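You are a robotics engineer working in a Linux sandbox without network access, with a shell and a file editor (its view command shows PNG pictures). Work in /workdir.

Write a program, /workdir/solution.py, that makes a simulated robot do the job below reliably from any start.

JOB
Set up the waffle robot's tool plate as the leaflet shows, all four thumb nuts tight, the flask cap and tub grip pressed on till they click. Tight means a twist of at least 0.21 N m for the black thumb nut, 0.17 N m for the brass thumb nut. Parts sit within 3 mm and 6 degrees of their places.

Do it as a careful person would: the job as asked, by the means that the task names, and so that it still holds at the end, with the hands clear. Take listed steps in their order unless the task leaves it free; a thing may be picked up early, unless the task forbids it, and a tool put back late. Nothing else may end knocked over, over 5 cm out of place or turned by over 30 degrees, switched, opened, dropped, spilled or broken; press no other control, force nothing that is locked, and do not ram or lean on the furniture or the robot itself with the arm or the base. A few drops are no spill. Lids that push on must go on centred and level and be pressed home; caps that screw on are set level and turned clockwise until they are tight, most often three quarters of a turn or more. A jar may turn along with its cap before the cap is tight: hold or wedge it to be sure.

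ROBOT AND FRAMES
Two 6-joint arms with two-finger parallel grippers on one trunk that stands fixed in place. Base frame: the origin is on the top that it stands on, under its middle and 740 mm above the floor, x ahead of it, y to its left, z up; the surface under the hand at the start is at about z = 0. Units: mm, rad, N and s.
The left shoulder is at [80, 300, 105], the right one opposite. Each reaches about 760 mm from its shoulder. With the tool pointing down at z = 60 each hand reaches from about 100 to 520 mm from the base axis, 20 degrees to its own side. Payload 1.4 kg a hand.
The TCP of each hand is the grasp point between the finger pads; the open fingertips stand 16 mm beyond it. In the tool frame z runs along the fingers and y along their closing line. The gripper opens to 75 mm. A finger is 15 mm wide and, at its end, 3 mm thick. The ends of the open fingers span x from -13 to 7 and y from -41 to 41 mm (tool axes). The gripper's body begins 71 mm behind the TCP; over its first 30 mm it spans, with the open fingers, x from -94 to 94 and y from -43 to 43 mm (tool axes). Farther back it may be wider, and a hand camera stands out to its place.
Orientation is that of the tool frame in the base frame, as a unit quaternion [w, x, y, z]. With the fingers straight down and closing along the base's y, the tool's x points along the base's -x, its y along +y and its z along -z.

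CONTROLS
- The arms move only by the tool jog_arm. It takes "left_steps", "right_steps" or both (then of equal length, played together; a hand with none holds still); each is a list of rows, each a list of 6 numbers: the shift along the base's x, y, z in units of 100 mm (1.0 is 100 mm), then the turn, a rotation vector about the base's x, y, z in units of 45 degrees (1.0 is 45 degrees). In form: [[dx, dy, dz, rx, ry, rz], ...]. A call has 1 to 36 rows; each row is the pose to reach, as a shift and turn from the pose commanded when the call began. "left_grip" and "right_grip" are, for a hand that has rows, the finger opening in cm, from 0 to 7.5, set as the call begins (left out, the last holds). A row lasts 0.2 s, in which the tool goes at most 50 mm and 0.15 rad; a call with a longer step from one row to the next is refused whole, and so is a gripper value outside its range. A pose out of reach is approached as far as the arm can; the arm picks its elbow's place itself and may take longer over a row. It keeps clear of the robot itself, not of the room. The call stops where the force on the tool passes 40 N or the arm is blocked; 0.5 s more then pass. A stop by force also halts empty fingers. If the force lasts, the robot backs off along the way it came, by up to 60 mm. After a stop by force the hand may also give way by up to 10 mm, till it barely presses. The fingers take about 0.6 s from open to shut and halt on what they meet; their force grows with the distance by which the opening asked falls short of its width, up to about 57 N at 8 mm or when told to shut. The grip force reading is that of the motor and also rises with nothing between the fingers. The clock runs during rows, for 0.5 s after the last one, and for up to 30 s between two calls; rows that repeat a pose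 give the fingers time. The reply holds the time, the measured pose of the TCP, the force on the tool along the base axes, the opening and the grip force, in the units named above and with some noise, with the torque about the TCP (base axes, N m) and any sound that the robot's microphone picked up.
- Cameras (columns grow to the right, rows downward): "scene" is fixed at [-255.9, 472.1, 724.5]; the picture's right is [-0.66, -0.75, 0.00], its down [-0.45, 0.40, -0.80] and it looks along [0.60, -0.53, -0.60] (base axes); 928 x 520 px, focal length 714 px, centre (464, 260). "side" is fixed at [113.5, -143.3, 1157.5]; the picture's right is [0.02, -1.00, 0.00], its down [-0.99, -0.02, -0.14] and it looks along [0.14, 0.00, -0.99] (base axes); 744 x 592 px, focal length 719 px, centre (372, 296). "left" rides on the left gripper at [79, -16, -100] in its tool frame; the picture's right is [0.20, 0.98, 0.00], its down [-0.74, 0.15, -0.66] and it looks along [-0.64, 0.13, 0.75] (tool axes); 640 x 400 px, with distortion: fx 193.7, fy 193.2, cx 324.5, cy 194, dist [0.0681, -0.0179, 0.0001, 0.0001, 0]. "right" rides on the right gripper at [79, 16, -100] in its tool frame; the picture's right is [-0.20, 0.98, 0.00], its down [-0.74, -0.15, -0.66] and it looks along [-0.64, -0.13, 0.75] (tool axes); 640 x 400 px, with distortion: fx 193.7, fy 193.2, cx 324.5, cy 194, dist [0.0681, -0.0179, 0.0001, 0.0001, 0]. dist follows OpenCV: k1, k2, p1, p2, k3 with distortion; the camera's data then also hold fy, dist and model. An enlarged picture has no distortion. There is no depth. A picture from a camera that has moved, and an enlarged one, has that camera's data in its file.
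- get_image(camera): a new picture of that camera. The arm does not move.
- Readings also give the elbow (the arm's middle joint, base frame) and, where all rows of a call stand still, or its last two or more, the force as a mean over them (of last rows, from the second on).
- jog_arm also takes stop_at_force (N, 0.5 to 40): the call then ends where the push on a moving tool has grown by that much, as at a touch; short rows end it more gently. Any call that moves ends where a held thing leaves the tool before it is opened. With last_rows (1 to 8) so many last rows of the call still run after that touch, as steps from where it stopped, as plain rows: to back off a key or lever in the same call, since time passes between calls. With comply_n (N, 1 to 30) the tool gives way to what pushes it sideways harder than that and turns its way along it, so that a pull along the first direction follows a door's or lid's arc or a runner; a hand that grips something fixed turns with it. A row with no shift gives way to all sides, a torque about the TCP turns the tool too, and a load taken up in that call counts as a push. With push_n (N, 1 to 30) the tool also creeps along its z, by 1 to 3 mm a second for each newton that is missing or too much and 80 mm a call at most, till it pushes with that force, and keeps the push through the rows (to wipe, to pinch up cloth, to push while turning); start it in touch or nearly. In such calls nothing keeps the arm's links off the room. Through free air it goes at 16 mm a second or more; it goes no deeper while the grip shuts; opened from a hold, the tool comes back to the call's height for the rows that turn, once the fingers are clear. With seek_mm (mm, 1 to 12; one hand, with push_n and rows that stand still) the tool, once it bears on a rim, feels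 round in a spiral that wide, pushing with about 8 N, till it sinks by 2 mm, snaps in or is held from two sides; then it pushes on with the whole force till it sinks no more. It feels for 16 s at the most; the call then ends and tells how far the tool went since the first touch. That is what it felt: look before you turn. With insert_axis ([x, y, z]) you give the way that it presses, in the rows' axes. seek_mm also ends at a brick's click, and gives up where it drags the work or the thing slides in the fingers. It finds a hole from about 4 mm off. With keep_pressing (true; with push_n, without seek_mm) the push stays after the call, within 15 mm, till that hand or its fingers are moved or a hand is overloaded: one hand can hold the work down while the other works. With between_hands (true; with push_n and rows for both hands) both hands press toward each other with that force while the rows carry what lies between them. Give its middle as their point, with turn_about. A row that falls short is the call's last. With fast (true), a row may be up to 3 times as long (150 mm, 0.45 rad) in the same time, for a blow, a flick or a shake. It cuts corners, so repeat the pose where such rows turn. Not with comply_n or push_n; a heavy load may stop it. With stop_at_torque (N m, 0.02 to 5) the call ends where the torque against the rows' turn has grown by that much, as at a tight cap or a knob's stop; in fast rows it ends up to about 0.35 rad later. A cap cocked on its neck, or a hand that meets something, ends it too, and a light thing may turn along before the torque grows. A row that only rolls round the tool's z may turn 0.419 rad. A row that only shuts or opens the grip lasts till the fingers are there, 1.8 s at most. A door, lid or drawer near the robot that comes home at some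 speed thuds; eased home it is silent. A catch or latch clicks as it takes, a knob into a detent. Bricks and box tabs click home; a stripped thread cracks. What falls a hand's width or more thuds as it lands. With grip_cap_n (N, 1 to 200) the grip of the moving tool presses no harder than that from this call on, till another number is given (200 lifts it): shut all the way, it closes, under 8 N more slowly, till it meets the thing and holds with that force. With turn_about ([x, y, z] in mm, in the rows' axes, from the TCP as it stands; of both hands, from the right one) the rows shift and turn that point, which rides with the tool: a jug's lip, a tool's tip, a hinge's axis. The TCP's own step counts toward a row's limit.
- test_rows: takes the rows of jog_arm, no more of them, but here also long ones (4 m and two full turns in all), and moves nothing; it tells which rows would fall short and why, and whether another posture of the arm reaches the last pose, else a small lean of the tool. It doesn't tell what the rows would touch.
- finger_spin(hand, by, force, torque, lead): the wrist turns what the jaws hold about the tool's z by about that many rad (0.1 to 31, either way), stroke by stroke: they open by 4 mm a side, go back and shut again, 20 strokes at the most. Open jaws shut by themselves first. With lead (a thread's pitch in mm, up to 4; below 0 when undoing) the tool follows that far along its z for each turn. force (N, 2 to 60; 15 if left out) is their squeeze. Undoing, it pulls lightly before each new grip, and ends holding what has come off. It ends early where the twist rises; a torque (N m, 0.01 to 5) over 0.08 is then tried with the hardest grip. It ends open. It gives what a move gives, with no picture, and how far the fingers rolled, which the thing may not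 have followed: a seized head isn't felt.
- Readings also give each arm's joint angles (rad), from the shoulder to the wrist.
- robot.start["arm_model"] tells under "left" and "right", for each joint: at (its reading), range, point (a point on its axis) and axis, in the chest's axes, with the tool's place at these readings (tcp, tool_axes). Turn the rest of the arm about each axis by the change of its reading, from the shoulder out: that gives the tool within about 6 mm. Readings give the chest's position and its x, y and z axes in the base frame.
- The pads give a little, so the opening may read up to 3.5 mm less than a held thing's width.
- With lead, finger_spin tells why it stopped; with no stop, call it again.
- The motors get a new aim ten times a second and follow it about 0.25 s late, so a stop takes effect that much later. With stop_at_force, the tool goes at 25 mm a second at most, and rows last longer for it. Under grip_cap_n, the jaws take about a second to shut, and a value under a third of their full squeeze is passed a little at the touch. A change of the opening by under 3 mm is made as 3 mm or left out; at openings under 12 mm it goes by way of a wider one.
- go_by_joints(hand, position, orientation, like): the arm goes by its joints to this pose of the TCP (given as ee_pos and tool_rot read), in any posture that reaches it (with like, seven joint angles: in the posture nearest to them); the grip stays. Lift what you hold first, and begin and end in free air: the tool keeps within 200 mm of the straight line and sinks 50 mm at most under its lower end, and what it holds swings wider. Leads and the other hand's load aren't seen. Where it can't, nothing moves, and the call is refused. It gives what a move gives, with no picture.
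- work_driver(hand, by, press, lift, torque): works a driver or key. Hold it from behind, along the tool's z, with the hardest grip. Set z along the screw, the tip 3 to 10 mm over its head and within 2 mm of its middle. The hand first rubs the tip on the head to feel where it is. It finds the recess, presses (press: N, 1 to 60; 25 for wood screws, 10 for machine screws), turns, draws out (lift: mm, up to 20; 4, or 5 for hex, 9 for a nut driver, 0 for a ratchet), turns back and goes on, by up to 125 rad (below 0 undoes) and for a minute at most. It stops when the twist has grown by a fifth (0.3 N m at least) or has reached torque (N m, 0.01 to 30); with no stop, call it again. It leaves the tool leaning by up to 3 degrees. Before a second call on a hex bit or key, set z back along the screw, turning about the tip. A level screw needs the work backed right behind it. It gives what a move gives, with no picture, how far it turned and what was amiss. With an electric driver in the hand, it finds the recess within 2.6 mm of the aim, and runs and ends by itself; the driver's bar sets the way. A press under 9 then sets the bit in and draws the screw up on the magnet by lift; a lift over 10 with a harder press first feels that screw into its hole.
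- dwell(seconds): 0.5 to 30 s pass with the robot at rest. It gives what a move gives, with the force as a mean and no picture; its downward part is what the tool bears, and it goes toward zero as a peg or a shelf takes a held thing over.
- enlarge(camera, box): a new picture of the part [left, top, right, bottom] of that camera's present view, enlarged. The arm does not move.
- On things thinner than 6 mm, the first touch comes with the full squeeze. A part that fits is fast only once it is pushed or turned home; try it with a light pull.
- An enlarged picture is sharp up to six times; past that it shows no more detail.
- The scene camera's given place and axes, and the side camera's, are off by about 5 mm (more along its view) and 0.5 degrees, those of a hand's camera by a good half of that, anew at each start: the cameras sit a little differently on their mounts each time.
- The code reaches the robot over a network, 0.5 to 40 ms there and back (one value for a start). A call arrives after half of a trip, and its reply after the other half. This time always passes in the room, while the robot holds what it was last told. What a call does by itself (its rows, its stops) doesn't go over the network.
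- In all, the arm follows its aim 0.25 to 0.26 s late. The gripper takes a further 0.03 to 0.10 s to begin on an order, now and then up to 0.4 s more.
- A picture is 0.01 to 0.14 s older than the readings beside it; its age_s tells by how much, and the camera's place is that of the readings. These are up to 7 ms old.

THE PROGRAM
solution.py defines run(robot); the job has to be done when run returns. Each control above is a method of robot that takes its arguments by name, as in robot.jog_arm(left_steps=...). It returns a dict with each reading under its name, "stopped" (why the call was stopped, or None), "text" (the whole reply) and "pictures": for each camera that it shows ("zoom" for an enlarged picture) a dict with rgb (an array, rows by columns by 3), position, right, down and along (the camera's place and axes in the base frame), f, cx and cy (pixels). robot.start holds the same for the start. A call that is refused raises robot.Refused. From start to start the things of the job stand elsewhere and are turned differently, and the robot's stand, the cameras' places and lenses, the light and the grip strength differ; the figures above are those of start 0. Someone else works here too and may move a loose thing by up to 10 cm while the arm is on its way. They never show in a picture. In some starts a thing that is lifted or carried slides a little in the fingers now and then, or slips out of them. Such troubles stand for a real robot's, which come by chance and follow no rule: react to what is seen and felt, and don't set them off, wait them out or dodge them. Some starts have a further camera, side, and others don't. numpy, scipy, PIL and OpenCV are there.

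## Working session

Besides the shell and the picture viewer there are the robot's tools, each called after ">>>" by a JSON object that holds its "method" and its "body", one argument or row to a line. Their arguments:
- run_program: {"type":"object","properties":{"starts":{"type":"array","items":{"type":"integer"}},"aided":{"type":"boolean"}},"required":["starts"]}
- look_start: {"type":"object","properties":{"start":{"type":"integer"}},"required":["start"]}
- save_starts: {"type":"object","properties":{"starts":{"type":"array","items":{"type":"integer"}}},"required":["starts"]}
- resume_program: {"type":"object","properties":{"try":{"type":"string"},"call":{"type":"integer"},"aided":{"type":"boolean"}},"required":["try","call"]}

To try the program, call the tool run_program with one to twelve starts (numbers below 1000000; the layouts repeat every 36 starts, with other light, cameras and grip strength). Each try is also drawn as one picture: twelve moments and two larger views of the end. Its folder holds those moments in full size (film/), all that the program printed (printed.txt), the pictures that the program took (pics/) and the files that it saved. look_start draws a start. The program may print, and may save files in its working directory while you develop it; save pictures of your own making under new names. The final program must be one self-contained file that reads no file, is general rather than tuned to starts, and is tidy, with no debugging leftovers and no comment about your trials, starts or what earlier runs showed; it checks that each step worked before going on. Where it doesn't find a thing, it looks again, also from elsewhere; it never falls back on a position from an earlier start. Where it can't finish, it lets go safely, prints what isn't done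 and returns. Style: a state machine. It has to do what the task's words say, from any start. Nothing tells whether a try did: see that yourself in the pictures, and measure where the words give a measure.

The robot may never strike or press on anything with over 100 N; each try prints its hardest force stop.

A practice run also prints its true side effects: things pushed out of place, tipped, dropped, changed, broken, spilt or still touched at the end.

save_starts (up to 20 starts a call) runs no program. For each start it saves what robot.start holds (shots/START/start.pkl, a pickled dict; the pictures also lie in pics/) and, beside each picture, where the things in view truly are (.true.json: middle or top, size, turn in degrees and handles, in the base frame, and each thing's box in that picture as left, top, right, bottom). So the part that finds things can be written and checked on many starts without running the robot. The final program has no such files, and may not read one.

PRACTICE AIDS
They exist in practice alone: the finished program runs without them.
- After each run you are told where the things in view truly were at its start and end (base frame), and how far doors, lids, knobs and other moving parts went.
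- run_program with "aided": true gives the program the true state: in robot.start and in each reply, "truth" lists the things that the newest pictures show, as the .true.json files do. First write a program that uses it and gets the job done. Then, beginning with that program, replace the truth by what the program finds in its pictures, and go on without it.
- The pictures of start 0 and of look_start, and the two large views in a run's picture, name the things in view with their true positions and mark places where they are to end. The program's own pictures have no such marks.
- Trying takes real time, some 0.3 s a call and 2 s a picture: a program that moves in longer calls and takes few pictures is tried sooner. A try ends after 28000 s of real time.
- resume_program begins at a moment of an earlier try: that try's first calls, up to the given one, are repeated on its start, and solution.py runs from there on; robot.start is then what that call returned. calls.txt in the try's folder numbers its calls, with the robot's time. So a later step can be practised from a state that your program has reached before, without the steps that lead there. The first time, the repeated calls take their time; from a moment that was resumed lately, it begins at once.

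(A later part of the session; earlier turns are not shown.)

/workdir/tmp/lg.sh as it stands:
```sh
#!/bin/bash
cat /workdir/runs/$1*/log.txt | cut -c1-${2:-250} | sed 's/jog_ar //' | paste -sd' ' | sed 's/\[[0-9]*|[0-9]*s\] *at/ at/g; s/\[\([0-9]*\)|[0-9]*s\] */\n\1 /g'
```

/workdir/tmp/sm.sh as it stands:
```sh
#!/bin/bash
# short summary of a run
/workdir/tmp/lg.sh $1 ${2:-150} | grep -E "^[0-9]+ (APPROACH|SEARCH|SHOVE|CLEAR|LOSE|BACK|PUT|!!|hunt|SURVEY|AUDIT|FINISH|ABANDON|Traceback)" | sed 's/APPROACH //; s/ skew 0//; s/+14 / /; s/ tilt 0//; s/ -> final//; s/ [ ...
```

```bash
cd /workdir; cat src/j_job.py
```

```text
from i_rig import *

# --------------------------------------------------------------------------------------- job

# Postures (of the right arm, in degrees) from which the hand's camera looks down on the table.
LOOKOUTS = ((25, 0, -10, -6, 20, -90), (15, 10, -20, -6, -20, 90), (-30, 0, -10, -6, -20, 90),
            (5, -14, 0, -6, 0, 0))
MORE_LOOKOUTS = ((55, 10, -20, -6, 0, 0), (-20, 15, -25, -6, 0, 0), (-65, 0, -10, -6, 0, 0),
                 (-60, 0, -10, -6, -20, 90), (50, 0, -10, -6, -20, 90), (50, 0, -10, -6, 20, -90),
                 (-60, 0, -10, -6, 20, -90), (20, 20, -30, -6, 0, 0), (-20, 10, -20, -6, -20, 90))
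MOST_TRIES, MOST_MISHAPS, MOST_PROBES = 12, 10, 16
TABLE_POINTS = AREA[20:-10:10, 35:-35:10].reshape(-1, 3) + 10 * Z


def corners_of(shape, pose, margin):
    points = apply(pose, np.vstack(shape.solids))
    return (points[:, None] + margin * np.r_[np.eye(3), -np.eye(3)]).reshape(-1, 3)


class Job:
    """The state machine. Each state is a method that returns the next one."""

    def __init__(self, robot):
        self.rig = Rig(robot)
        self.world = self.rig.world
        self.done, self.audited = {}, False
        self.grasps = {kind: Grasps(kind) for kind in KINDS.values() if kind.pinches}
        self.body = self.hand = self.move = self.stroke = self.taken_at = self.view = None
        self.tries = self.surveys = self.mishaps = self.reseats = self.probes = self.strokes = 0
        self.hover, self.drags = 0.0, []

    def run(self):
        state = self.survey
        while state:
            try:
                state = state()
            except Slipped:
                state = self.lose_load
            except (Blocked, self.rig.robot.Refused):
                self.mishaps += 1
                state = self.back_off if self.mishaps < MOST_MISHAPS + 4 else self.abandon

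    # -- what the states share

    @property
    def steps(self):
        return [step for step in STEPS if step not in self.done]

    @property
    def step(self):
        return self.steps[0]

    @property
    def base(self):
        return self.world.named(self.step.base)[0]

    def goal(self, step=None):
        step = step or self.step
        return self.world.named(step.base)[0].local @ shift(*step.seat)

    def target(self):
        """Where the present move is to leave the part."""
        return self.goal() @ self.move.target if self.move.final else self.move.target

    def grasp_pose(self, height=0.0):
        """The tool's pose in the grasp, shifted so that from this height it meets a leaning part squarely."""
        pose, move = self.body.local, self.move
        lean = self.body.kind.upright(pose)[:2] * min(height, 25)
        return shift(*lean) @ skewed(pose @ move.grasp, pose @ move.centre[:, None], move.skew)

    def placing_pose(self, height):
        """The tool's pose with the part so high over its target."""
        return shift(z=height) @ self.target() @ inv(self.body.local)

    def can_place(self):
        """Whether the part can still be set down, as it now sits between the fingers."""
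        tool, terrain = self.placing_pose(0), terrain_of(self.world)
        return (self.world.solve(self.hand, tool)[1] > 0
                and terrain.gap(terrain.bare, tool, np.r_[BODY_POINTS, fingers_at(self.move.width + 3)]) > -1)

    def height(self):
        return (self.world.pose(self.body) - self.target())[2, 3]

    def placed(self, height=0.0):
        """Whether the part is in its place, or at most so high over it. A click outweighs the sight."""
        body = self.body
        if body.clicked:
            return self.near_seat(body, self.step)
        return body.kind.sits(body.local, self.goal(), height + min(0.25 * (self.tries - 1), 1))

    def near_seat(self, body, step):
        if body.local is None or self.world.named(step.base)[0].local is None:
            return False
        return body.kind.mismatch(body.local, self.goal(step))[0] < 10

    def plan(self, planner, *terms):
        """Finds a move for the part whose two ends the robot says it can reach."""
        world, body = self.world, self.body
        for _ in range(15):
            self.move = planner(world, body, self.grasps[body.kind], *terms)
            if not self.move:
                break
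            self.hand, body.local = self.move.hand, body.local @ self.move.twin
            ends = self.grasp_pose(), self.target() @ self.move.grasp
            barred = [(self.hand, pose) for pose in ends if not self.rig.reaches(self.hand, pose)]
            if not barred:
                return True
            world.shunned += barred
        return False

    def on_nut(self):
        """The tool's poses in a stroke on the nut."""
        return shift(*self.goal()[:2, 3], self.body.local[2, 3]) @ self.stroke

    def turn_back(self):
        """Lets go of the nut, returns to the stroke's start and sees how far down it is."""
        poses, tool = self.on_nut(), self.world.tool(self.hand)
        nearest = norm(rotvec(inv(tool) @ poses)).argmin()
        self.rig.trace(self.hand, poses[nearest::-1], 8, 0.38, opening=self.body.kind.core[0] + 12, fast=True)
        self.world.loosen(self.body, spread(0.05, 0.4, 0.05, 0))
        self.world.jostle(self.goal()[:3, 3])
        self.inspect()

    def ease_back(self, pose):
        """Turns a tight nut back from a tool pose until what it has dragged along is straight again."""
        for angle in np.array([3, 5, 6.5, 8]) * DEG:
            back = about(self.goal()[:3, 3], np.r_[0, 0, 0, angle * Z])
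            self.rig.glide(self.hand, back @ pose, touching=True)
            if self.rig.reply[self.hand + '_moment'][2] < -0.14:
                break

    def view_from(self, camera, points=TABLE_POINTS):
        """A sharp view of as many of the points as a camera sees well."""
        if camera not in SIDES:
            return self.rig.look(camera, points, 1.25 * norm(self.rig.lenses[camera]['position'] - 330 * X))
        local = apply(inv(self.world.tool(camera) @ self.world.mount(camera)), points)
        return self.rig.look(camera, points[(norm(local) < 570) & (local[:, 1] < 0.4 * local[:, 2])], 500)

    def look_round(self, camera, bar):
        """Looks for all missing parts. From the second survey on, they may lie any way."""
        view = self.view_from(camera)
        if view:
            scan(self.world, view, bar)
            for body in self.world.missing():
                if self.surveys > 1 and body.lead is None and not body.kind.fixed:
                    guess = Hunt(self.world, body).add(view, PLACES)
                    body.lead = guess.pose if guess and guess.support > body.kind.plain else None

    def hunt_for(self, body):
        """Looks from several sides round the place from which a part has gone."""
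        likely = [body.lead]
        if self.steps and body.kind.name == self.step.part and self.base.local is not None:
            likely.append(shift(z=self.step.bearing) @ self.goal())
        hunt = Hunt(self.world, body, likely)
        point = middle = apply(body.lead, body.kind.shape.middle)
        for _ in range(7):
            hand = self.rig.look_out(point, [view.eye for view in hunt.views])
            view = self.view_from(hand, TABLE_POINTS[norm((TABLE_POINTS - point)[:, :2]) < 230])
            if view:
                self.world.observe(view)
                guess = hunt.add(view, PLACES[norm((PLACES - middle)[:, :2]) < 230])
                if guess and guess.certain:
                    hunt.enter(view, guess.pose)
                    break
                point = apply(guess.pose, body.kind.shape.middle) if guess else middle
        body.lead = None

    def inspect(self, *more, margin=14):
        """Takes a close picture of the part. Tells how well it shows, or 0 if it is not there."""
        body = self.body
        points = [corners_of(body.kind.shape, pose, margin) for pose in (self.world.pose(body), *more)]
        self.view = self.rig.look(self.hand, np.vstack(points))
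        support = self.world.observe(self.view).get(body, 0.0) if self.view else 0.0
        body.sure |= support >= body.kind.support
        return support * (support >= body.kind.support)

    def let_go(self):
        """Opens the fingers a little and lifts them off the part."""
        self.rig.open(self.hand, release_opening(self.move.width))
        self.rig.rise(self.hand, 28, touching=True)

    def lose_sight(self):
        self.world.forget(self.body)
        return self.search

    # -- the states

    def survey(self):
        rig, world = self.rig, self.world
        self.surveys += 1
        for hand in SIDES:
            rig.park(hand)
        for camera in rig.fixed_cameras:
            self.look_round(camera, 1.4)
        for lookouts, bar in ((LOOKOUTS, 1.4), (MORE_LOOKOUTS, 1.3)):
            for hand in SIDES:
                for count, lookout in enumerate(lookouts):
                    if world.missing() or self.surveys == 1 and lookouts is LOOKOUTS and count < 3:
                        rig.swing(hand, posture(hand, lookout))
                        self.look_round(hand, bar)
        return self.choose

    def search(self):
        for body in self.world.missing():
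            if body.lead is not None:
                self.hunt_for(body)
        return self.choose

    def choose(self):
        """Plans the next move of the leaflet's first step that is not done, or is done no longer."""
        world = self.world
        for body in world.found():
            if body.misses >= 2 + body.fitted and not body.kind.fixed and not body.pinned:
                world.forget(body)
        if any(body.lead is not None for body in world.missing()):
            return self.search
        for step, body in list(self.done.items()):
            body.fitted = self.near_seat(body, step)
            body.pinned = body.fitted and any(step.part in other.pins for other in self.done)
            if not body.fitted:
                del self.done[step]
        if not self.steps:
            return self.finish if self.audited else self.audit
        bodies = [body for body in world.named(self.step.part) if body.local is not None and not body.fitted]
        if not bodies or self.base.local is None:
            return self.survey if self.surveys < 4 else self.finish
        self.tries += 1
        if self.tries > MOST_TRIES or self.mishaps >= MOST_MISHAPS:
            return self.finish
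        bodies.sort(key=lambda body: norm((body.local - self.goal())[:2, 3]) * (body is not self.body))
        for self.body in bodies:
            if self.step.lead and self.placed(self.step.bearing):
                return self.reach_nut
            if self.placed() and self.body.clicked == self.step.clicks and not self.body.doubted:
                return self.check
            if self.plan(plan_move, self.step, self.goal()):
                return self.approach
        return self.clear_way if self.body.hunted else self.lose_sight()

    def clear_way(self):
        """Sets aside a loose part that is in the way."""
        body = self.body
        for self.body in in_the_way(self.world, body, self.grasps[body.kind], self.step, self.goal()):
            if self.plan(plan_aside):
                return self.approach
        self.body = body
        return self.shove

    def shove(self):
        """Pushes a part that cannot be gripped where it lies to a better place."""
        rig, body, planned = self.rig, self.body, self.body.local
        for self.hand, poses, way in plan_shoves(self.world, body, self.grasps[body.kind])[:200]:
            if rig.reaches(self.hand, *poses) and rig.reaches(self.hand, poses[0]):
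                break
        else:
            self.tries += 2
            return self.lose_sight()
        rig.travel(self.hand, poses[0], 40, tallest(self.world.loose_parts()))
        rig.open(self.hand, FORK)
        self.inspect(margin=40)
        poses = shift(*(body.local - planned)[:2, 3]) @ poses
        rig.descend(self.hand, poses[0], 0)
        rig.trace(self.hand, poses, 5, touching=True)
        rig.trace(self.hand, poses[::-1], touching=True)
        rig.rise(self.hand, 40, touching=True)
        body.local = shift(*way) @ body.local
        return self.lose_sight()

    def approach(self):
        """Comes down on the part in stages, looking each time whether it still lies as planned."""
        rig, hand, body, planned = self.rig, self.hand, self.body, self.body.local
        floor = tallest(self.world.loose_parts())
        top = apply(body.local, np.vstack(body.kind.shape.solids))[:, 2].max()
        low = np.clip(top + 25 - self.grasp_pose()[2, 3], 30, 60)
        high = max(floor + 32 - self.grasp_pose()[2, 3], low)
        rig.travel(hand, self.grasp_pose(high), high, floor)
        rig.open(hand, self.move.opening)
        self.world.loosen(body, spread(0.3, 0, 0, 0.5))
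        supports = []
        for height, margin in ((high, 60), (low, 14), (10, 14))[int(high < low + 25):]:
            if height < high:
                rig.descend(hand, self.grasp_pose(height), height)
            supports.append(self.inspect(margin=margin))
            if not supports[-1]:
                return self.lose_sight()
            if (body.kind.reversible or body.hunted) and height < high:
                body.local = right_way_round(self.world, self.view, body)
            distance, angle = body.kind.mismatch(body.local, planned)
            if distance > 6 or angle > 6 * DEG:
                return self.choose
        if body.hunted or max(supports) >= body.kind.plain:
            return self.grasp
        rig.rise(hand, 28)
        return self.lose_sight()

    def grasp(self):
        rig, hand, body, move = self.rig, self.hand, self.body, self.move
        rig.settle(hand, shift(z=4) @ self.grasp_pose(4), 0.8)
        rig.glide(hand, self.grasp_pose(), touching=True)
        rig.shut(hand, body.kind.squeeze)
        if not move.width - 4.5 < rig.gap(hand) < move.width + 2 + 30 * abs(move.skew):
            rig.open(hand, move.opening)
            rig.rise(hand, 28, touching=True)
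            return self.lose_sight()
        tool = self.taken_at = self.world.tool(hand)
        pose, centre = body.local, (body.local @ move.centre)[:3]
        closing = (pose @ move.grasp)[:3, 1]
        squeezed = np.r_[tool[:3, 1] * ((tool[:3, 3] - centre) @ tool[:3, 1]), np.cross(closing, tool[:3, 1])]
        doubt = np.r_[0.4, 0.3, 0.3, np.array([0.6, 1, 0.6]) * DEG + abs(move.skew) / 2]
        self.world.take(body, hand, about(centre, squeezed) @ pose, doubt)
        body.width, self.probes = move.width, 0
        rig.rise(hand, 8)
        self.inspect()
        return self.carry

    def carry(self):
        travel = self.step.travel if self.move.final else 0
        self.rig.travel(self.hand, self.placing_pose(travel + 5), 8)
        self.world.loosen(self.body, spread(0.15, 0.15, 0.3, 0.3))
        if not self.inspect(self.target()):
            self.world.loosen(self.body, np.r_[4, 0.5, 4, 2 * DEG, 12 * DEG, 2 * DEG])
            if not self.inspect(margin=30):
                return self.put_back
        if not self.can_place():
            return self.put_back
        self.hover = travel + 2
        return self.align if self.move.final else self.set_down

    def set_down(self):
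        self.rig.glide(self.hand, self.placing_pose(4))
        self.rig.glide(self.hand, self.placing_pose(-0.5), 2, touching=True)
        return self.release

    def put_back(self):
        """Sets the part down where it was taken, feeling for the touch, as it may hang any way."""
        rig, world, hand, body = self.rig, self.world, self.hand, self.body
        sunk = world.floor(self.taken_at[:3, 3]) - lowest(body.kind.shape, self.taken_at @ body.local)
        tool = shift(z=max(sunk, 0)) @ self.taken_at
        body.sway = 90 * DEG
        above = 10 + world.floor(tool[:3, 3]) - apply(tool, swung(body))[:, 2].min()
        rig.travel(hand, tool, above)
        for height in np.linspace(above, 0, int(above / 8) + 2)[1:]:
            rig.descend(hand, tool, height, touching=True)
            if (world.tool(hand) - tool)[2, 3] > height + 8:
                body.fell = True
                break
        self.move.final = False
        return self.release

    def align(self):
        """Holds the part just over its seat, by sight."""
        self.probes += 1
        if self.probes > MOST_PROBES or not self.can_place():
            return self.put_back
        for _ in range(3):
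            self.rig.glide(self.hand, self.placing_pose(self.hover), touching=self.hover < self.step.travel)
            self.inspect(self.target())
            error = twist_between(self.world.pose(self.body), self.target())
            if norm(error[:2]) < 0.8 and norm(error[3:]) < DEG:
                break
        return self.insert

    def insert(self):
        """Lowers the part. If it stands on a rim, the next try goes a little to one side."""
        rig, hand, step = self.rig, self.hand, self.step
        radius, angle = 0.45 * np.sqrt(max(self.probes - 2, 0)), 2.4 * self.probes
        aside = shift(radius * np.cos(angle), radius * np.sin(angle))
        end, seated = step.bearing - 2, step.bearing + (0.9 + 0.1 * self.probes if step.lead else 2)
        rig.clicked = False
        if step.jiggle:
            along = step.jiggle * self.goal()[:3, 1]
            rig.trace(hand, [shift(*side * along) @ aside @ self.placing_pose(height) for side, height
                             in ((0, 4), (1, 3), (-1, 2), (1, 1), (-1, 0.5), (0, 0))], 1.5, touching=True)
        for height in np.r_[np.arange(self.hover - 7, end + 3, -6), end]:
            rig.glide(hand, aside @ self.placing_pose(height), 3, touching=True)
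            if step.clicks and rig.clicked:
                break
            if self.height() > (max(height + 2.8, seated) if height > end else seated):
                self.world.jostle(self.goal()[:3, 3])
                self.hover = min(self.height() + 3.5, step.travel + 2)
                return self.align
        self.world.jostle(self.goal()[:3, 3])
        return self.press if step.clicks else self.release

    def press(self):
        """Pushes harder and harder until the click, making up for how the arm gives way sideways."""
        rig, hand = self.rig, self.hand
        start = aim = self.world.tool(hand)
        for _ in range(6):
            if not rig.clicked:
                drift = twist_between(self.world.tool(hand), start) * (1, 1, 0, 1, 1, 0)
                aim = shift(z=-3) @ nudged(aim, drift)
                rig.glide(hand, aim, 2, touching=True)
        rig.glide(hand, self.placing_pose(self.height()), 3, touching=True)
        if rig.clicked:
            self.body.clicked = True
            return self.release
        self.hover = self.step.travel + 2
        return self.align

    def release(self):
        world, body = self.world, self.body
        if self.move.final:
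            height = self.step.bearing if self.step.lead else 0
            world.put(body, shift(z=height) @ self.target(), spread(0.6, 0.9, 0.9, 1), self.base)
        else:
            world.put(body, world.settled(body.kind, world.pose(body)), spread(1.5, 0.1, 0.1, 2))
        self.let_go()
        body.fell |= self.probes > MOST_PROBES
        if not self.inspect() or body.fell:
            return self.lose_sight()
        return self.check if self.move.final and not self.step.lead else self.choose

    def reach_nut(self):
        rig, body = self.rig, self.body
        self.hand, self.stroke = plan_stroke(self.world, body, self.goal()[:3, 3])
        rig.travel(self.hand, self.on_nut()[0], 25)
        rig.open(self.hand, body.kind.core[0] + 12)
        self.inspect()
        rig.settle(self.hand, self.on_nut()[0], 1.5)
        self.strokes, self.drags = 0, []
        return self.run_down

    def run_down(self):
        """One stroke with a light grip, which ends where the nut begins to bear."""
        rig, hand, body = self.rig, self.hand, self.body
        self.strokes += 1
        if self.strokes > 20 or (body.local - self.goal())[2, 3] < -3:
            rig.rise(hand, 28, touching=True)
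            return self.lose_sight()
        drops = np.arange(len(self.stroke)) * self.step.lead / 72
        poses = [shift(z=-drop) @ pose for drop, pose in zip(drops, self.on_nut())]
        free = rig.trace(hand, poses, 8, 0.38, touching=True, opening=0, grip_cap_n=26, stop_at_torque=0.1,
                         fast=True)
        drag = rig.reply[hand + '_moment'][2]
        if free:
            body.local = shift(z=-drops[-1]) @ body.local
            self.drags.append(drag)
        self.turn_back()
        return self.run_down if free and drag < np.median(self.drags) + 0.1 else self.tighten

    def tighten(self):
        """Turns the nut in small steps with a firm grip until the twist is well over its mark."""
        rig, hand, twists = self.rig, self.hand, [0, 0]
        rig.shut(hand, self.body.kind.squeeze)
        for pose in self.on_nut()[1:15]:
            rig.glide(hand, pose, touching=True)
            twists.append(rig.reply[hand + '_moment'][2] - np.median(self.drags or [0.1]))
            if min(twists[-2:]) > max(1.5 * self.step.twist, 0.28):
                break
        if min(twists[-2:]) < 1.25 * self.step.twist:
            self.turn_back()
            return self.run_down
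        if self.base.kind.play:
            self.ease_back(pose)
        rig.open(hand, self.body.kind.core[0] + 12)
        rig.rise(hand, 28)
        self.world.jostle(self.goal()[:3, 3])
        self.inspect()
        return self.check

    def check(self):
        body = self.body
        if not self.placed():
            return self.choose
        if body.kind.name == 'clamp' and body.local[:3, 2] @ self.goal()[:3, 2] < np.cos(1.8 * DEG):
            if self.reseats < 2 and self.plan(plan_aside):
                return self.reseat
        twins = body.local @ body.kind.symmetries
        body.local = twins[norm(rotvec(inv(self.goal()) @ twins)).argmin()]
        body.fitted, self.tries, self.world.shunned = True, 0, []
        self.done[self.step] = body
        return self.choose

    def reseat(self):
        """A clamp that sits askew lies on a skewer that is not home. Both are set in anew."""
        self.reseats += 1
        for step in [step for step in self.done if step.part == 'skewer']:
            skewer = self.done.pop(step)
            skewer.fitted, skewer.doubted = False, True
        return self.approach

    def audit(self):
        """Looks the whole plate over once more."""
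        plate = self.world.named('plate')[0].local
        points = apply(plate, grid(range(-170, 171, 20), range(-100, 101, 20), (0, 110)))
        self.audited = True
        for along in (-100, 0, 100):
            view = self.view_from(self.rig.look_out(apply(plate, (along, 0, 40))), points)
            if view:
                self.world.observe(view)
        return self.choose

    def lose_load(self):
        self.world.forget(self.body)
        self.rig.open(self.hand, OPEN)
        self.rig.rise(self.hand, 30, touching=True)
        return self.search

    def back_off(self):
        """After an unforeseen touch or a refused move, goes up and takes stock."""
        hand = self.rig.moving
        if hand == self.hand:
            self.world.shunned.append((hand, self.rig.goal))
        self.rig.rise(hand, 30, touching=True)
        if self.rig.load(hand):
            return self.put_back
        self.look_round(hand, 1.4)
        return self.choose

    def finish(self):
        for hand in SIDES:
            self.rig.park(hand)
        return self.report

    def abandon(self):
        """When the arms can no longer be led, lets go where they are."""
        still = {f'{hand}_steps': [[0] * 6] * 4 for hand in SIDES}
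        self.rig.robot.jog_arm(left_grip=OPEN / 10, right_grip=OPEN / 10, **still)
        return self.report

    def report(self):
        undone = ', '.join(step.label for step in self.steps)
        print(f'Not done: {undone}.' if undone else 'The plate is set up.')


def run(robot):
    Job(robot).run()
```

>>> {"method": "run_program", "body": {
  "starts": [84,85,90,91,144,147,149,151,153,155]
}}

```text
start 84: the program ran to its end; ended at 1140 s after 828 calls; force stops 0; side effects: none; picture: runs/058_start84/film.png
truly, at the start (base frame, mm): fork dock middle [217.0, 67.0, 6.0], turned 88.0 degrees; flask holder middle [377.0, 140.0, 18.0], turned -108.0 degrees; tub cradle middle [347.0, -406.0, 8.0], turned -75.0 degrees; fork body middle [570.0, 190.0, 23.0], turned 170.0 degrees; fork skewer middle [145.0, 191.0, 6.0], turned 97.0 degrees; fork skewer middle [198.0, 294.0, 6.0], turned 85.0 degrees; fork clamp middle [390.0, 260.0, 8.0], turned 41.0 degrees; small flask middle [587.0, -517.0, 46.0], turned -11.0 degrees; small batter tub middle [233.0, -530.0, 23.0], turned -103.0 degrees; corded pull block middle [505.0, -564.0, 16.0], turned 91.0 degrees; oil brush middle [441.0, -541.0, 36.0], turned 114.0 degrees; black thumb nut middle [438.0, 3.0, 8.0], turned -170.0 degrees; black thumb nut middle [166.0, -59.0, 8.0], turned 94.0 degrees; black thumb nut middle [522.0, -197.0, 8.0], turned -84.0 degrees; brass thumb nut middle [486.0, -75.0, 8.0], turned -174.0 degrees; flask cap middle [511.0, -335.0, 9.0], turned 148.0 degrees
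truly, at the end (base frame, mm): fork dock middle [277.0, -25.0, 18.0], turned -90.0 degrees; flask holder middle [279.0, -115.0, 30.0], turned -90.0 degrees; tub cradle middle [315.0, -200.0, 20.0], turned -90.0 degrees; fork body middle [304.0, -25.0, 38.0], turned 91.0 degrees; fork skewer middle [348.0, -6.0, 32.0], turned -90.0 degrees; fork skewer middle [348.0, -44.0, 32.0], turned -90.0 degrees; fork clamp middle [304.0, -25.0, 43.0], turned 89.0 degrees; small flask middle [306.0, -114.0, 62.0], turned 4.0 degrees; small batter tub middle [342.0, -200.0, 39.0], turned -90.0 degrees; corded pull block middle [260.0, -280.0, 28.0], turned 90.0 degrees; oil brush middle [360.0, -281.0, 52.0], turned 159.0 degrees; black thumb nut middle [237.0, -115.0, 30.0], turned -48.0 degrees; black thumb nut middle [237.0, -200.0, 30.0], turned -68.0 degrees; black thumb nut middle [237.0, -25.0, 30.0], turned -82.0 degrees; brass thumb nut middle [304.0, -25.0, 59.0], turned 147.0 degrees; flask cap middle [306.0, -114.0, 105.0], turned -32.0 degrees
The plate is set up.
real 2149 cpu 129 MB 343

start 85: the program ran to its end; ended at 1064 s after 776 calls; force stops 0; side effects: none; picture: runs/058_start85/film.png
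truly, at the start (base frame, mm): fork dock middle [278.0, 405.0, 6.0], turned -169.0 degrees; flask holder middle [408.0, 368.0, 18.0], turned -83.0 degrees; tub cradle middle [161.0, -65.0, 8.0], turned -98.0 degrees; fork body middle [335.0, 613.0, 23.0], turned -113.0 degrees; fork skewer middle [452.0, 505.0, 6.0], turned -126.0 degrees; fork skewer middle [315.0, 539.0, 6.0], turned -85.0 degrees; fork clamp middle [142.0, 505.0, 8.0], turned 128.0 degrees; small flask middle [274.0, -308.0, 46.0], turned -77.0 degrees; small batter tub middle [200.0, -205.0, 23.0], turned -56.0 degrees; corded pull block middle [510.0, -251.0, 16.0], turned 2.0 degrees; oil brush middle [313.0, -69.0, 36.0], turned 108.0 degrees; black thumb nut middle [159.0, 271.0, 8.0], turned -43.0 degrees; black thumb nut middle [437.0, 66.0, 8.0], turned -151.0 degrees; black thumb nut middle [445.0, 203.0, 8.0], turned -113.0 degrees; brass thumb nut middle [434.0, 126.0, 8.0], turned -107.0 degrees; flask cap middle [436.0, -25.0, 9.0], turned -11.0 degrees
truly, at the end (base frame, mm): fork dock middle [276.0, 275.0, 18.0], turned -90.0 degrees; flask holder middle [278.0, 185.0, 30.0], turned -90.0 degrees; tub cradle middle [314.0, 100.0, 20.0], turned -90.0 degrees; fork body middle [304.0, 275.0, 38.0], turned 91.0 degrees; fork skewer middle [348.0, 256.0, 32.0], turned -90.0 degrees; fork skewer middle [348.0, 294.0, 32.0], turned -90.0 degrees; fork clamp middle [304.0, 275.0, 43.0], turned -92.0 degrees; small flask middle [305.0, 185.0, 62.0], turned -107.0 degrees; small batter tub middle [341.0, 100.0, 39.0], turned -90.0 degrees; corded pull block middle [260.0, 20.0, 28.0], turned -89.0 degrees; oil brush middle [360.0, 20.0, 52.0], turned 124.0 degrees; black thumb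 nut middle [237.0, 100.0, 30.0], turned -148.0 degrees; black thumb nut middle [237.0, 275.0, 30.0], turned 144.0 degrees; black thumb nut middle [237.0, 185.0, 30.0], turned 87.0 degrees; brass thumb nut middle [304.0, 275.0, 59.0], turned 108.0 degrees; flask cap middle [305.0, 185.0, 105.0], turned -42.0 degrees
The plate is set up.
real 2016 cpu 109 MB 352

start 90: the program ran to its end; ended at 1154 s after 822 calls; force stops 0; side effects: none; picture: runs/058_start90/film.png
truly, at the start (base frame, mm): fork dock middle [205.0, 194.0, 6.0], turned -106.0 degrees; flask holder middle [545.0, 223.0, 18.0], turned -84.0 degrees; tub cradle middle [324.0, -294.0, 8.0], turned -100.0 degrees; fork body middle [102.0, 50.0, 23.0], turned 157.0 degrees; fork skewer middle [393.0, 319.0, 6.0], turned 138.0 degrees; fork skewer middle [198.0, 330.0, 6.0], turned 22.0 degrees; fork clamp middle [480.0, 429.0, 8.0], turned -172.0 degrees; small flask middle [480.0, -494.0, 46.0], turned -22.0 degrees; small batter tub middle [276.0, -458.0, 23.0], turned 48.0 degrees; corded pull block middle [464.0, -407.0, 16.0], turned -22.0 degrees; oil brush middle [192.0, -221.0, 36.0], turned -25.0 degrees; black thumb nut middle [329.0, 168.0, 8.0], turned 86.0 degrees; black thumb nut middle [493.0, -33.0, 8.0], turned 52.0 degrees; black thumb nut middle [149.0, -75.0, 8.0], turned -117.0 degrees; brass thumb nut middle [502.0, -181.0, 8.0], turned -178.0 degrees; flask cap middle [470.0, 55.0, 9.0], turned -27.0 degrees
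truly, at the end (base frame, mm): fork dock middle [276.0, 75.0, 18.0], turned -90.0 degrees; flask holder middle [279.0, -15.0, 30.0], turned -90.0 degrees; tub cradle middle [315.0, -100.0, 20.0], turned -90.0 degrees; fork body middle [304.0, 74.0, 38.0], turned 91.0 degrees; fork skewer middle [348.0, 55.0, 32.0], turned -90.0 degrees; fork skewer middle [348.0, 93.0, 32.0], turned -90.0 degrees; fork clamp middle [304.0, 74.0, 43.0], turned -92.0 degrees; small flask middle [307.0, -15.0, 62.0], turned 52.0 degrees; small batter tub middle [342.0, -99.0, 39.0], turned -90.0 degrees; corded pull block middle [260.0, -180.0, 28.0], turned 90.0 degrees; oil brush middle [361.0, -180.0, 52.0], turned 35.0 degrees; black thumb nut middle [237.0, -15.0, 30.0], turned 13.0 degrees; black thumb nut middle [237.0, 75.0, 30.0], turned 71.0 degrees; black thumb nut middle [237.0, -100.0, 30.0], turned -159.0 degrees; brass thumb nut middle [304.0, 74.0, 59.0], turned 161.0 degrees; flask cap middle [307.0, -15.0, 105.0], turned -42.0 degrees
The plate is set up.
real 2039 cpu 114 MB 360

start 91: the program ran to its end; ended at 1947 s after 1708 calls; force stops 0; side effects: none; picture: runs/058_start91/film.png
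truly, at the start (base frame, mm): fork dock middle [259.0, 473.0, 6.0], turned 70.0 degrees; flask holder middle [478.0, 517.0, 18.0], turned -157.0 degrees; tub cradle middle [190.0, 43.0, 8.0], turned 79.0 degrees; fork body middle [372.0, 638.0, 23.0], turned 64.0 degrees; fork skewer middle [240.0, 681.0, 6.0], turned -76.0 degrees; fork skewer middle [385.0, 742.0, 6.0], turned -61.0 degrees; fork clamp middle [49.0, 495.0, 8.0], turned -143.0 degrees; small flask middle [619.0, -69.0, 46.0], turned 131.0 degrees; small batter tub middle [320.0, -178.0, 23.0], turned -36.0 degrees; corded pull block middle [441.0, 37.0, 16.0], turned 4.0 degrees; oil brush middle [430.0, 137.0, 36.0], turned 137.0 degrees; black thumb nut middle [430.0, 403.0, 8.0], turned 168.0 degrees; black thumb nut middle [521.0, 158.0, 8.0], turned 172.0 degrees; black thumb nut middle [502.0, 323.0, 8.0], turned -106.0 degrees; brass thumb nut middle [137.0, 319.0, 8.0], turned -2.0 degrees; flask cap middle [492.0, 243.0, 9.0], turned -94.0 degrees
truly, at the end (base frame, mm): fork dock middle [276.0, 375.0, 18.0], turned -90.0 degrees; flask holder middle [278.0, 285.0, 30.0], turned -90.0 degrees; tub cradle middle [314.0, 200.0, 20.0], turned -90.0 degrees; fork body middle [303.0, 375.0, 38.0], turned -90.0 degrees; fork skewer middle [348.0, 393.0, 32.0], turned -91.0 degrees; fork skewer middle [347.0, 355.0, 32.0], turned -91.0 degrees; fork clamp middle [303.0, 375.0, 43.0], turned 87.0 degrees; small flask middle [306.0, 286.0, 62.0], turned -168.0 degrees; small batter tub middle [341.0, 200.0, 39.0], turned -90.0 degrees; corded pull block middle [260.0, 120.0, 28.0], turned 89.0 degrees; oil brush middle [361.0, 120.0, 52.0], turned 137.0 degrees; black thumb nut middle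 [237.0, 200.0, 30.0], turned 129.0 degrees; black thumb nut middle [237.0, 375.0, 30.0], turned 74.0 degrees; black thumb nut middle [237.0, 285.0, 30.0], turned -27.0 degrees; brass thumb nut middle [303.0, 375.0, 59.0], turned 84.0 degrees; flask cap middle [306.0, 286.0, 105.0], turned 77.0 degrees
The plate is set up.
real 3169 cpu 324 MB 349

start 144: the program ran to its end; ended at 1066 s after 762 calls; force stops 0; side effects: none; picture: runs/058_start144/film.png
truly, at the start (base frame, mm): fork dock middle [314.0, 127.0, 6.0], turned 166.0 degrees; flask holder middle [141.0, -54.0, 18.0], turned -163.0 degrees; tub cradle middle [271.0, -405.0, 8.0], turned 98.0 degrees; fork body middle [505.0, -20.0, 23.0], turned 155.0 degrees; fork skewer middle [426.0, 231.0, 6.0], turned -14.0 degrees; fork skewer middle [514.0, 221.0, 6.0], turned -39.0 degrees; fork clamp middle [475.0, 112.0, 8.0], turned -95.0 degrees; small flask middle [545.0, -540.0, 46.0], turned 49.0 degrees; small batter tub middle [212.0, -540.0, 23.0], turned -19.0 degrees; corded pull block middle [476.0, -190.0, 16.0], turned -13.0 degrees; oil brush middle [542.0, -457.0, 36.0], turned -129.0 degrees; black thumb nut middle [479.0, 48.0, 8.0], turned -101.0 degrees; black thumb nut middle [216.0, 111.0, 8.0], turned 154.0 degrees; black thumb nut middle [158.0, -241.0, 8.0], turned -20.0 degrees; brass thumb nut middle [507.0, -111.0, 8.0], turned -60.0 degrees; flask cap middle [437.0, -118.0, 9.0], turned -78.0 degrees
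truly, at the end (base frame, mm): fork dock middle [276.0, -25.0, 18.0], turned -90.0 degrees; flask holder middle [279.0, -115.0, 30.0], turned -90.0 degrees; tub cradle middle [315.0, -200.0, 20.0], turned -90.0 degrees; fork body middle [304.0, -25.0, 38.0], turned 91.0 degrees; fork skewer middle [348.0, -6.0, 32.0], turned -90.0 degrees; fork skewer middle [348.0, -44.0, 32.0], turned -90.0 degrees; fork clamp middle [304.0, -25.0, 43.0], turned 88.0 degrees; small flask middle [306.0, -114.0, 62.0], turned 64.0 degrees; small batter tub middle [342.0, -200.0, 39.0], turned -90.0 degrees; corded pull block middle [260.0, -280.0, 28.0], turned 90.0 degrees; oil brush middle [360.0, -281.0, 52.0], turned 126.0 degrees; black thumb nut middle [237.0, -25.0, 30.0], turned -7.0 degrees; black thumb nut middle [237.0, -115.0, 30.0], turned -96.0 degrees; black thumb nut middle [237.0, -200.0, 30.0], turned -92.0 degrees; brass thumb nut middle [304.0, -25.0, 59.0], turned -98.0 degrees; flask cap middle [306.0, -114.0, 105.0], turned -124.0 degrees
The plate is set up.
real 2062 cpu 101 MB 338

start 147: the program ran to its end; ended at 1157 s after 863 calls; force stops 0; side effects: none; picture: runs/058_start147/film.png
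truly, at the start (base frame, mm): fork dock middle [220.0, 61.0, 6.0], turned -52.0 degrees; flask holder middle [401.0, 70.0, 18.0], turned 50.0 degrees; tub cradle middle [294.0, -371.0, 8.0], turned -101.0 degrees; fork body middle [236.0, 192.0, 23.0], turned -65.0 degrees; fork skewer middle [491.0, 171.0, 6.0], turned -84.0 degrees; fork skewer middle [228.0, 362.0, 6.0], turned -14.0 degrees; fork clamp middle [377.0, 239.0, 8.0], turned 94.0 degrees; small flask middle [444.0, -579.0, 46.0], turned -15.0 degrees; small batter tub middle [234.0, -464.0, 23.0], turned -88.0 degrees; corded pull block middle [404.0, -483.0, 16.0], turned 0.0 degrees; oil brush middle [239.0, -568.0, 36.0], turned 76.0 degrees; black thumb nut middle [538.0, -17.0, 8.0], turned 177.0 degrees; black thumb nut middle [497.0, -224.0, 8.0], turned 151.0 degrees; black thumb nut middle [431.0, -82.0, 8.0], turned -126.0 degrees; brass thumb nut middle [543.0, -85.0, 8.0], turned 127.0 degrees; flask cap middle [434.0, -144.0, 9.0], turned -103.0 degrees
truly, at the end (base frame, mm): fork dock middle [277.0, -25.0, 18.0], turned -90.0 degrees; flask holder middle [278.0, -115.0, 30.0], turned -90.0 degrees; tub cradle middle [315.0, -200.0, 20.0], turned -90.0 degrees; fork body middle [304.0, -25.0, 38.0], turned -89.0 degrees; fork skewer middle [348.0, -7.0, 32.0], turned -91.0 degrees; fork skewer middle [348.0, -45.0, 32.0], turned -91.0 degrees; fork clamp middle [304.0, -26.0, 43.0], turned 87.0 degrees; small flask middle [306.0, -115.0, 62.0], turned -75.0 degrees; small batter tub middle [343.0, -199.0, 39.0], turned -90.0 degrees; corded pull block middle [260.0, -280.0, 28.0], turned 90.0 degrees; oil brush middle [360.0, -280.0, 52.0], turned 76.0 degrees; black thumb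 nut middle [237.0, -25.0, 30.0], turned 143.0 degrees; black thumb nut middle [237.0, -115.0, 30.0], turned 139.0 degrees; black thumb nut middle [237.0, -200.0, 30.0], turned -77.0 degrees; brass thumb nut middle [304.0, -25.0, 59.0], turned 91.0 degrees; flask cap middle [306.0, -115.0, 105.0], turned 63.0 degrees
The plate is set up.
real 2195 cpu 129 MB 346

start 149: the program ran to its end; ended at 1852 s after 1459 calls; force stops 0; side effects: none; picture: runs/058_start149/film.png
truly, at the start (base frame, mm): fork dock middle [268.0, 108.0, 6.0], turned 99.0 degrees; flask holder middle [420.0, 73.0, 18.0], turned -60.0 degrees; tub cradle middle [207.0, -397.0, 8.0], turned -89.0 degrees; fork body middle [242.0, 208.0, 23.0], turned -24.0 degrees; fork skewer middle [517.0, 196.0, 6.0], turned -74.0 degrees; fork skewer middle [219.0, 302.0, 6.0], turned 54.0 degrees; fork clamp middle [453.0, 309.0, 8.0], turned 15.0 degrees; small flask middle [592.0, -467.0, 46.0], turned -80.0 degrees; small batter tub middle [197.0, -511.0, 23.0], turned -101.0 degrees; corded pull block middle [389.0, -394.0, 16.0], turned 131.0 degrees; oil brush middle [473.0, -555.0, 36.0], turned -79.0 degrees; black thumb nut middle [483.0, -177.0, 8.0], turned -155.0 degrees; black thumb nut middle [192.0, -55.0, 8.0], turned 79.0 degrees; black thumb nut middle [516.0, -56.0, 8.0], turned -64.0 degrees; brass thumb nut middle [466.0, -291.0, 8.0], turned -12.0 degrees; flask cap middle [138.0, -138.0, 9.0], turned 47.0 degrees
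truly, at the end (base frame, mm): fork dock middle [276.0, -25.0, 18.0], turned -90.0 degrees; flask holder middle [278.0, -115.0, 30.0], turned -90.0 degrees; tub cradle middle [314.0, -200.0, 20.0], turned -90.0 degrees; fork body middle [304.0, -25.0, 38.0], turned 91.0 degrees; fork skewer middle [346.0, -6.0, 30.0], turned -90.0 degrees; fork skewer middle [348.0, -43.0, 32.0], turned -89.0 degrees; fork clamp middle [304.0, -25.0, 44.0], turned -91.0 degrees; small flask middle [307.0, -114.0, 62.0], turned 10.0 degrees; small batter tub middle [342.0, -199.0, 39.0], turned -90.0 degrees; corded pull block middle [389.0, -394.0, 16.0], turned 131.0 degrees; oil brush middle [473.0, -555.0, 36.0], turned -79.0 degrees; black thumb nut middle [237.0, -115.0, 30.0], turned -136.0 degrees; black thumb nut middle [237.0, -200.0, 30.0], turned -86.0 degrees; black thumb nut middle [237.0, -25.0, 30.0], turned -41.0 degrees; brass thumb nut middle [304.0, -25.0, 61.0], turned 81.0 degrees; flask cap middle [138.0, -138.0, 9.0], turned 47.0 degrees
Not done: flask cap, oil brush, pull block.
real 2940 cpu 397 MB 362

start 151: the program ran to its end; ended at 1110 s after 774 calls; force stops 0; side effects: none; picture: runs/058_start151/film.png
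truly, at the start (base frame, mm): fork dock middle [186.0, 542.0, 6.0], turned 148.0 degrees; flask holder middle [309.0, 509.0, 18.0], turned -179.0 degrees; tub cradle middle [185.0, 43.0, 8.0], turned -102.0 degrees; fork body middle [80.0, 533.0, 23.0], turned 72.0 degrees; fork skewer middle [420.0, 622.0, 6.0], turned -9.0 degrees; fork skewer middle [288.0, 753.0, 6.0], turned -55.0 degrees; fork clamp middle [510.0, 616.0, 8.0], turned 94.0 degrees; small flask middle [437.0, 251.0, 46.0], turned -51.0 degrees; small batter tub middle [255.0, -138.0, 23.0], turned 154.0 degrees; corded pull block middle [453.0, -175.0, 16.0], turned -8.0 degrees; oil brush middle [496.0, 31.0, 36.0], turned -128.0 degrees; black thumb nut middle [503.0, 399.0, 8.0], turned -24.0 degrees; black thumb nut middle [152.0, 237.0, 8.0], turned -97.0 degrees; black thumb nut middle [461.0, 89.0, 8.0], turned 16.0 degrees; brass thumb nut middle [396.0, 19.0, 8.0], turned -134.0 degrees; flask cap middle [475.0, 157.0, 9.0], turned -34.0 degrees
truly, at the end (base frame, mm): fork dock middle [276.0, 375.0, 18.0], turned -90.0 degrees; flask holder middle [279.0, 285.0, 30.0], turned -90.0 degrees; tub cradle middle [315.0, 200.0, 20.0], turned -90.0 degrees; fork body middle [304.0, 374.0, 38.0], turned 90.0 degrees; fork skewer middle [348.0, 393.0, 32.0], turned -91.0 degrees; fork skewer middle [348.0, 355.0, 32.0], turned -91.0 degrees; fork clamp middle [304.0, 374.0, 43.0], turned 87.0 degrees; small flask middle [306.0, 286.0, 62.0], turned -6.0 degrees; small batter tub middle [343.0, 200.0, 39.0], turned -90.0 degrees; corded pull block middle [260.0, 120.0, 28.0], turned 90.0 degrees; oil brush middle [360.0, 120.0, 52.0], turned -143.0 degrees; black thumb nut middle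 [237.0, 285.0, 30.0], turned -166.0 degrees; black thumb nut middle [237.0, 200.0, 30.0], turned -151.0 degrees; black thumb nut middle [237.0, 375.0, 30.0], turned 162.0 degrees; brass thumb nut middle [304.0, 374.0, 59.0], turned 51.0 degrees; flask cap middle [306.0, 286.0, 105.0], turned 175.0 degrees
The plate is set up.
real 2003 cpu 121 MB 405

start 153: the program ran to its end; ended at 830 s after 510 calls; force stops 0; side effects: none; picture: runs/058_start153/film.png
truly, at the start (base frame, mm): fork dock middle [228.0, 81.0, 6.0], turned -77.0 degrees; flask holder middle [403.0, 116.0, 18.0], turned -76.0 degrees; tub cradle middle [290.0, -370.0, 8.0], turned -81.0 degrees; fork body middle [368.0, 201.0, 23.0], turned 2.0 degrees; fork skewer middle [59.0, 180.0, 6.0], turned 106.0 degrees; fork skewer middle [403.0, 336.0, 6.0], turned -36.0 degrees; fork clamp middle [452.0, 213.0, 8.0], turned 178.0 degrees; small flask middle [436.0, -305.0, 46.0], turned -171.0 degrees; small batter tub middle [170.0, -504.0, 23.0], turned -54.0 degrees; corded pull block middle [488.0, -394.0, 16.0], turned 163.0 degrees; oil brush middle [359.0, -525.0, 36.0], turned 19.0 degrees; black thumb nut middle [434.0, -14.0, 8.0], turned -15.0 degrees; black thumb nut middle [159.0, -198.0, 8.0], turned 169.0 degrees; black thumb nut middle [464.0, -223.0, 8.0], turned -155.0 degrees; brass thumb nut middle [449.0, -478.0, 8.0], turned -119.0 degrees; flask cap middle [449.0, -96.0, 9.0], turned 4.0 degrees
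truly, at the end (base frame, mm): fork dock middle [276.0, -25.0, 18.0], turned -90.0 degrees; flask holder middle [278.0, -115.0, 30.0], turned -90.0 degrees; tub cradle middle [315.0, -200.0, 20.0], turned -90.0 degrees; fork body middle [303.0, -26.0, 38.0], turned 90.0 degrees; fork skewer middle [42.0, 192.0, 6.0], turned 93.0 degrees; fork skewer middle [345.0, -8.0, 30.0], turned -91.0 degrees; fork clamp middle [452.0, 213.0, 8.0], turned 178.0 degrees; small flask middle [436.0, -305.0, 46.0], turned -171.0 degrees; small batter tub middle [170.0, -504.0, 23.0], turned -54.0 degrees; corded pull block middle [488.0, -394.0, 16.0], turned 163.0 degrees; oil brush middle [359.0, -525.0, 36.0], turned 19.0 degrees; black thumb nut middle [237.0, -115.0, 30.0], turned -57.0 degrees; black thumb nut middle [237.0, -200.0, 30.0], turned -131.0 degrees; black thumb nut middle [237.0, -25.0, 30.0], turned 27.0 degrees; brass thumb nut middle [449.0, -478.0, 8.0], turned -119.0 degrees; flask cap middle [449.0, -96.0, 9.0], turned 4.0 degrees
Not done: right skewer, fork clamp, brass nut, batter tub, flask, tub grip, flask cap, oil brush, pull block.
real 1658 cpu 155 MB 285

start 155: the program ran to its end; ended at 1079 s after 784 calls; force stops 0; side effects: none; picture: runs/058_start155/film.png
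truly, at the start (base frame, mm): fork dock middle [263.0, 68.0, 6.0], turned -90.0 degrees; flask holder middle [407.0, 94.0, 18.0], turned -101.0 degrees; tub cradle middle [304.0, -377.0, 8.0], turned -103.0 degrees; fork body middle [163.0, 167.0, 23.0], turned 50.0 degrees; fork skewer middle [506.0, 176.0, 6.0], turned -92.0 degrees; fork skewer middle [331.0, 189.0, 6.0], turned 93.0 degrees; fork clamp middle [173.0, -42.0, 8.0], turned -128.0 degrees; small flask middle [306.0, -473.0, 46.0], turned -94.0 degrees; small batter tub middle [225.0, -515.0, 23.0], turned -169.0 degrees; corded pull block middle [559.0, -480.0, 16.0], turned -143.0 degrees; oil brush middle [452.0, -493.0, 36.0], turned -80.0 degrees; black thumb nut middle [169.0, -184.0, 8.0], turned -75.0 degrees; black thumb nut middle [432.0, -133.0, 8.0], turned 80.0 degrees; black thumb nut middle [513.0, 14.0, 8.0], turned -45.0 degrees; brass thumb nut middle [473.0, -319.0, 8.0], turned 159.0 degrees; flask cap middle [444.0, -245.0, 9.0], turned 34.0 degrees
truly, at the end (base frame, mm): fork dock middle [276.0, -25.0, 18.0], turned -90.0 degrees; flask holder middle [278.0, -115.0, 30.0], turned -90.0 degrees; tub cradle middle [315.0, -200.0, 20.0], turned -90.0 degrees; fork body middle [304.0, -25.0, 38.0], turned 91.0 degrees; fork skewer middle [348.0, -44.0, 32.0], turned -90.0 degrees; fork skewer middle [348.0, -6.0, 32.0], turned -90.0 degrees; fork clamp middle [304.0, -25.0, 43.0], turned 89.0 degrees; small flask middle [307.0, -115.0, 62.0], turned -15.0 degrees; small batter tub middle [343.0, -199.0, 39.0], turned -90.0 degrees; corded pull block middle [260.0, -280.0, 28.0], turned 90.0 degrees; oil brush middle [360.0, -280.0, 52.0], turned -50.0 degrees; black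 thumb nut middle [237.0, -200.0, 30.0], turned -72.0 degrees; black thumb nut middle [237.0, -115.0, 30.0], turned -135.0 degrees; black thumb nut middle [237.0, -25.0, 30.0], turned -116.0 degrees; brass thumb nut middle [304.0, -25.0, 59.0], turned -54.0 degrees; flask cap middle [307.0, -115.0, 105.0], turned -84.0 degrees
The plate is set up.
real 2018 cpu 101 MB 360
```

```bash
cd /workdir; tmp/sm.sh 058_start153 130 | head -80; echo; tmp/sm.sh 058_start149 130 | head -120
```

```text
0 SURVEY  
61 cradle right w30 at [316 -366 -0] 
89 holder left w30 tilt 10 at [430 123 -0] 
115 dock left w30 at [256 87 0] 
143 nut right w28 tilt -9 at [160 -198 0] 
213 nut right w28 tilt 9 at [435 -15 -0] 
281 nut right w28 at [465 -224 -0] 
349 body left w60 at [370 201 0] 
381 skewer left w36+31 tilt -30 skew 20 at [102 192 0] -> [286 154 0] 
395 SEARCH  
404 hunt skewer -> [86.3 195.8 -0.1][0 -4 93] 0.98 57 False 7s 
410 hunt skewer -> [85.8 196.1 0.5][4 -3 93] 0.88 100 True 10s 
420 skewer left w12 at [379 300 -0] 
452 CLEAR_WAY  
452 SHOVE  
452 SEARCH  
460 hunt skewer -> [85.9 194.9 -0.3][0 -3 93] 0.97 56 False 4s 
466 hunt skewer -> [85.2 195.2 0.6][4 -3 93] 0.88 100 True 6s 
466 CLEAR_WAY  
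466 SHOVE  
466 SEARCH  
474 hunt skewer -> [83.5 193.8 8.8][-4 -10 93] 0.96 58 False 3s 
480 hunt skewer -> [85.0 194.8 0.5][4 -3 93] 0.88 99 True 5s 
480 CLEAR_WAY  
480 SHOVE  
480 SEARCH  
488 hunt skewer -> [85.1 194.4 0.8][1 -4 93] 0.98 57 False 3s 
494 hunt skewer -> [84.9 194.7 0.3][4 -2 93] 0.89 100 True 6s 
494 CLEAR_WAY  
494 SHOVE  
494 SEARCH  
502 hunt skewer -> [82.7 193.5 4.8][4 -0 93] 0.94 53 False 4s 
508 hunt skewer -> [84.7 194.2 -0.3][3 -2 93] 0.86 93 True 6s 
508 FINISH cradle [0.2 -0.1 -0.3] 0.1 holder [-0.1 0.4 -0.2] 0.3 dock [-0.4 -0.1 -0.2] 0.2 nut [-0.1 -0.2 0.1] 0.3 nut [0. 

0 SURVEY  
199 cradle right w58 at [236 -394 -0] 
227 holder left w30 at [445 91 -0] 
232 SEARCH  
239 hunt holder -> [514.2 85.5 -1.5][0 -0 -71] 0.97 181 False 4s 
246 hunt holder -> [513.5 85.8 -0.9][0 -0 -71] 0.96 334 True 7s 
248 holder left w30 tilt 10 at [513 86 -0] 
276 dock left w30 at [243 107 -0] 
305 nut right w28 at [194 -52 -0] 
365 nut right w28 at [485 -173 -0] 
427 nut right w28 tilt -10 at [518 -52 -0] 
494 body left w60 at [243 212 0] 
520 skewer left w12 tilt 1 at [473 185 0] 
543 skewer left w12 tilt -10 at [255 279 0] 
568 clamp left w60 at [455 313 -0] 
598 brass right w24 at [468 -287 0] 
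655 tub right w50 at [199 -508 0] 
679 flask right w21 tilt 39 at [595 -464 -0] 
705 grip right w27 tilt 10 at [440 -47 11] -> [153 -69 11] 
727 grip left w32 tilt 50 at [153 -69 11] -> [163 15 0] 
749 grip right w32 at [162 15 -0] 
775 SURVEY  
786 hunt cap -> [340.5 -803.5 16.5][91 5 5] 0.82 25 False 15s 
971 SEARCH  
976 hunt cap -> [232.0 -804.3 13.2][72 -72 -68] 0.67 14 False 2s 
981 hunt cap -> None 4s 
986 hunt cap -> [313.8 -899.3 15.5][72 64 64] 0.73 15 False 4s 
989 hunt cap -> None 5s 
994 hunt cap -> None 8s 
997 hunt cap -> None 8s 
1002 hunt cap -> None 12s 
1002 SURVEY  
1013 hunt cap -> [337.4 -803.9 20.5][91 5 5] 0.83 25 False 14s 
1198 SEARCH  
1203 hunt cap -> None 2s 
1208 hunt cap -> None 2s 
1213 hunt cap -> None 3s 
1218 hunt cap -> None 7s 
1221 hunt cap -> None 7s 
1226 hunt cap -> None 10s 
1231 hunt cap -> None 13s 
1231 SURVEY  
1242 hunt cap -> [338.4 -803.7 19.2][91 5 5] 0.83 25 False 14s 
1427 SEARCH  
1432 hunt cap -> None 2s 
1437 hunt cap -> None 2s 
1442 hunt cap -> [406.3 -930.4 12.9][36 105 105] 0.82 13 False 3s 
1445 hunt cap -> [406.3 -930.4 12.9][36 105 105] 0.82 13 False 4s 
1450 hunt cap -> None 7s 
1453 hunt cap -> None 10s 
1458 hunt cap -> None 11s 
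1458 FINISH cradle [-0.2 0.4 -0.2] 0.2 holder [-0.1 0.3 -0.3] 0.0 dock [-0.2 -0.1 -0.4] 0.3 nut [0.0 -0.1 -0.0] 0.2 nut [0 
```

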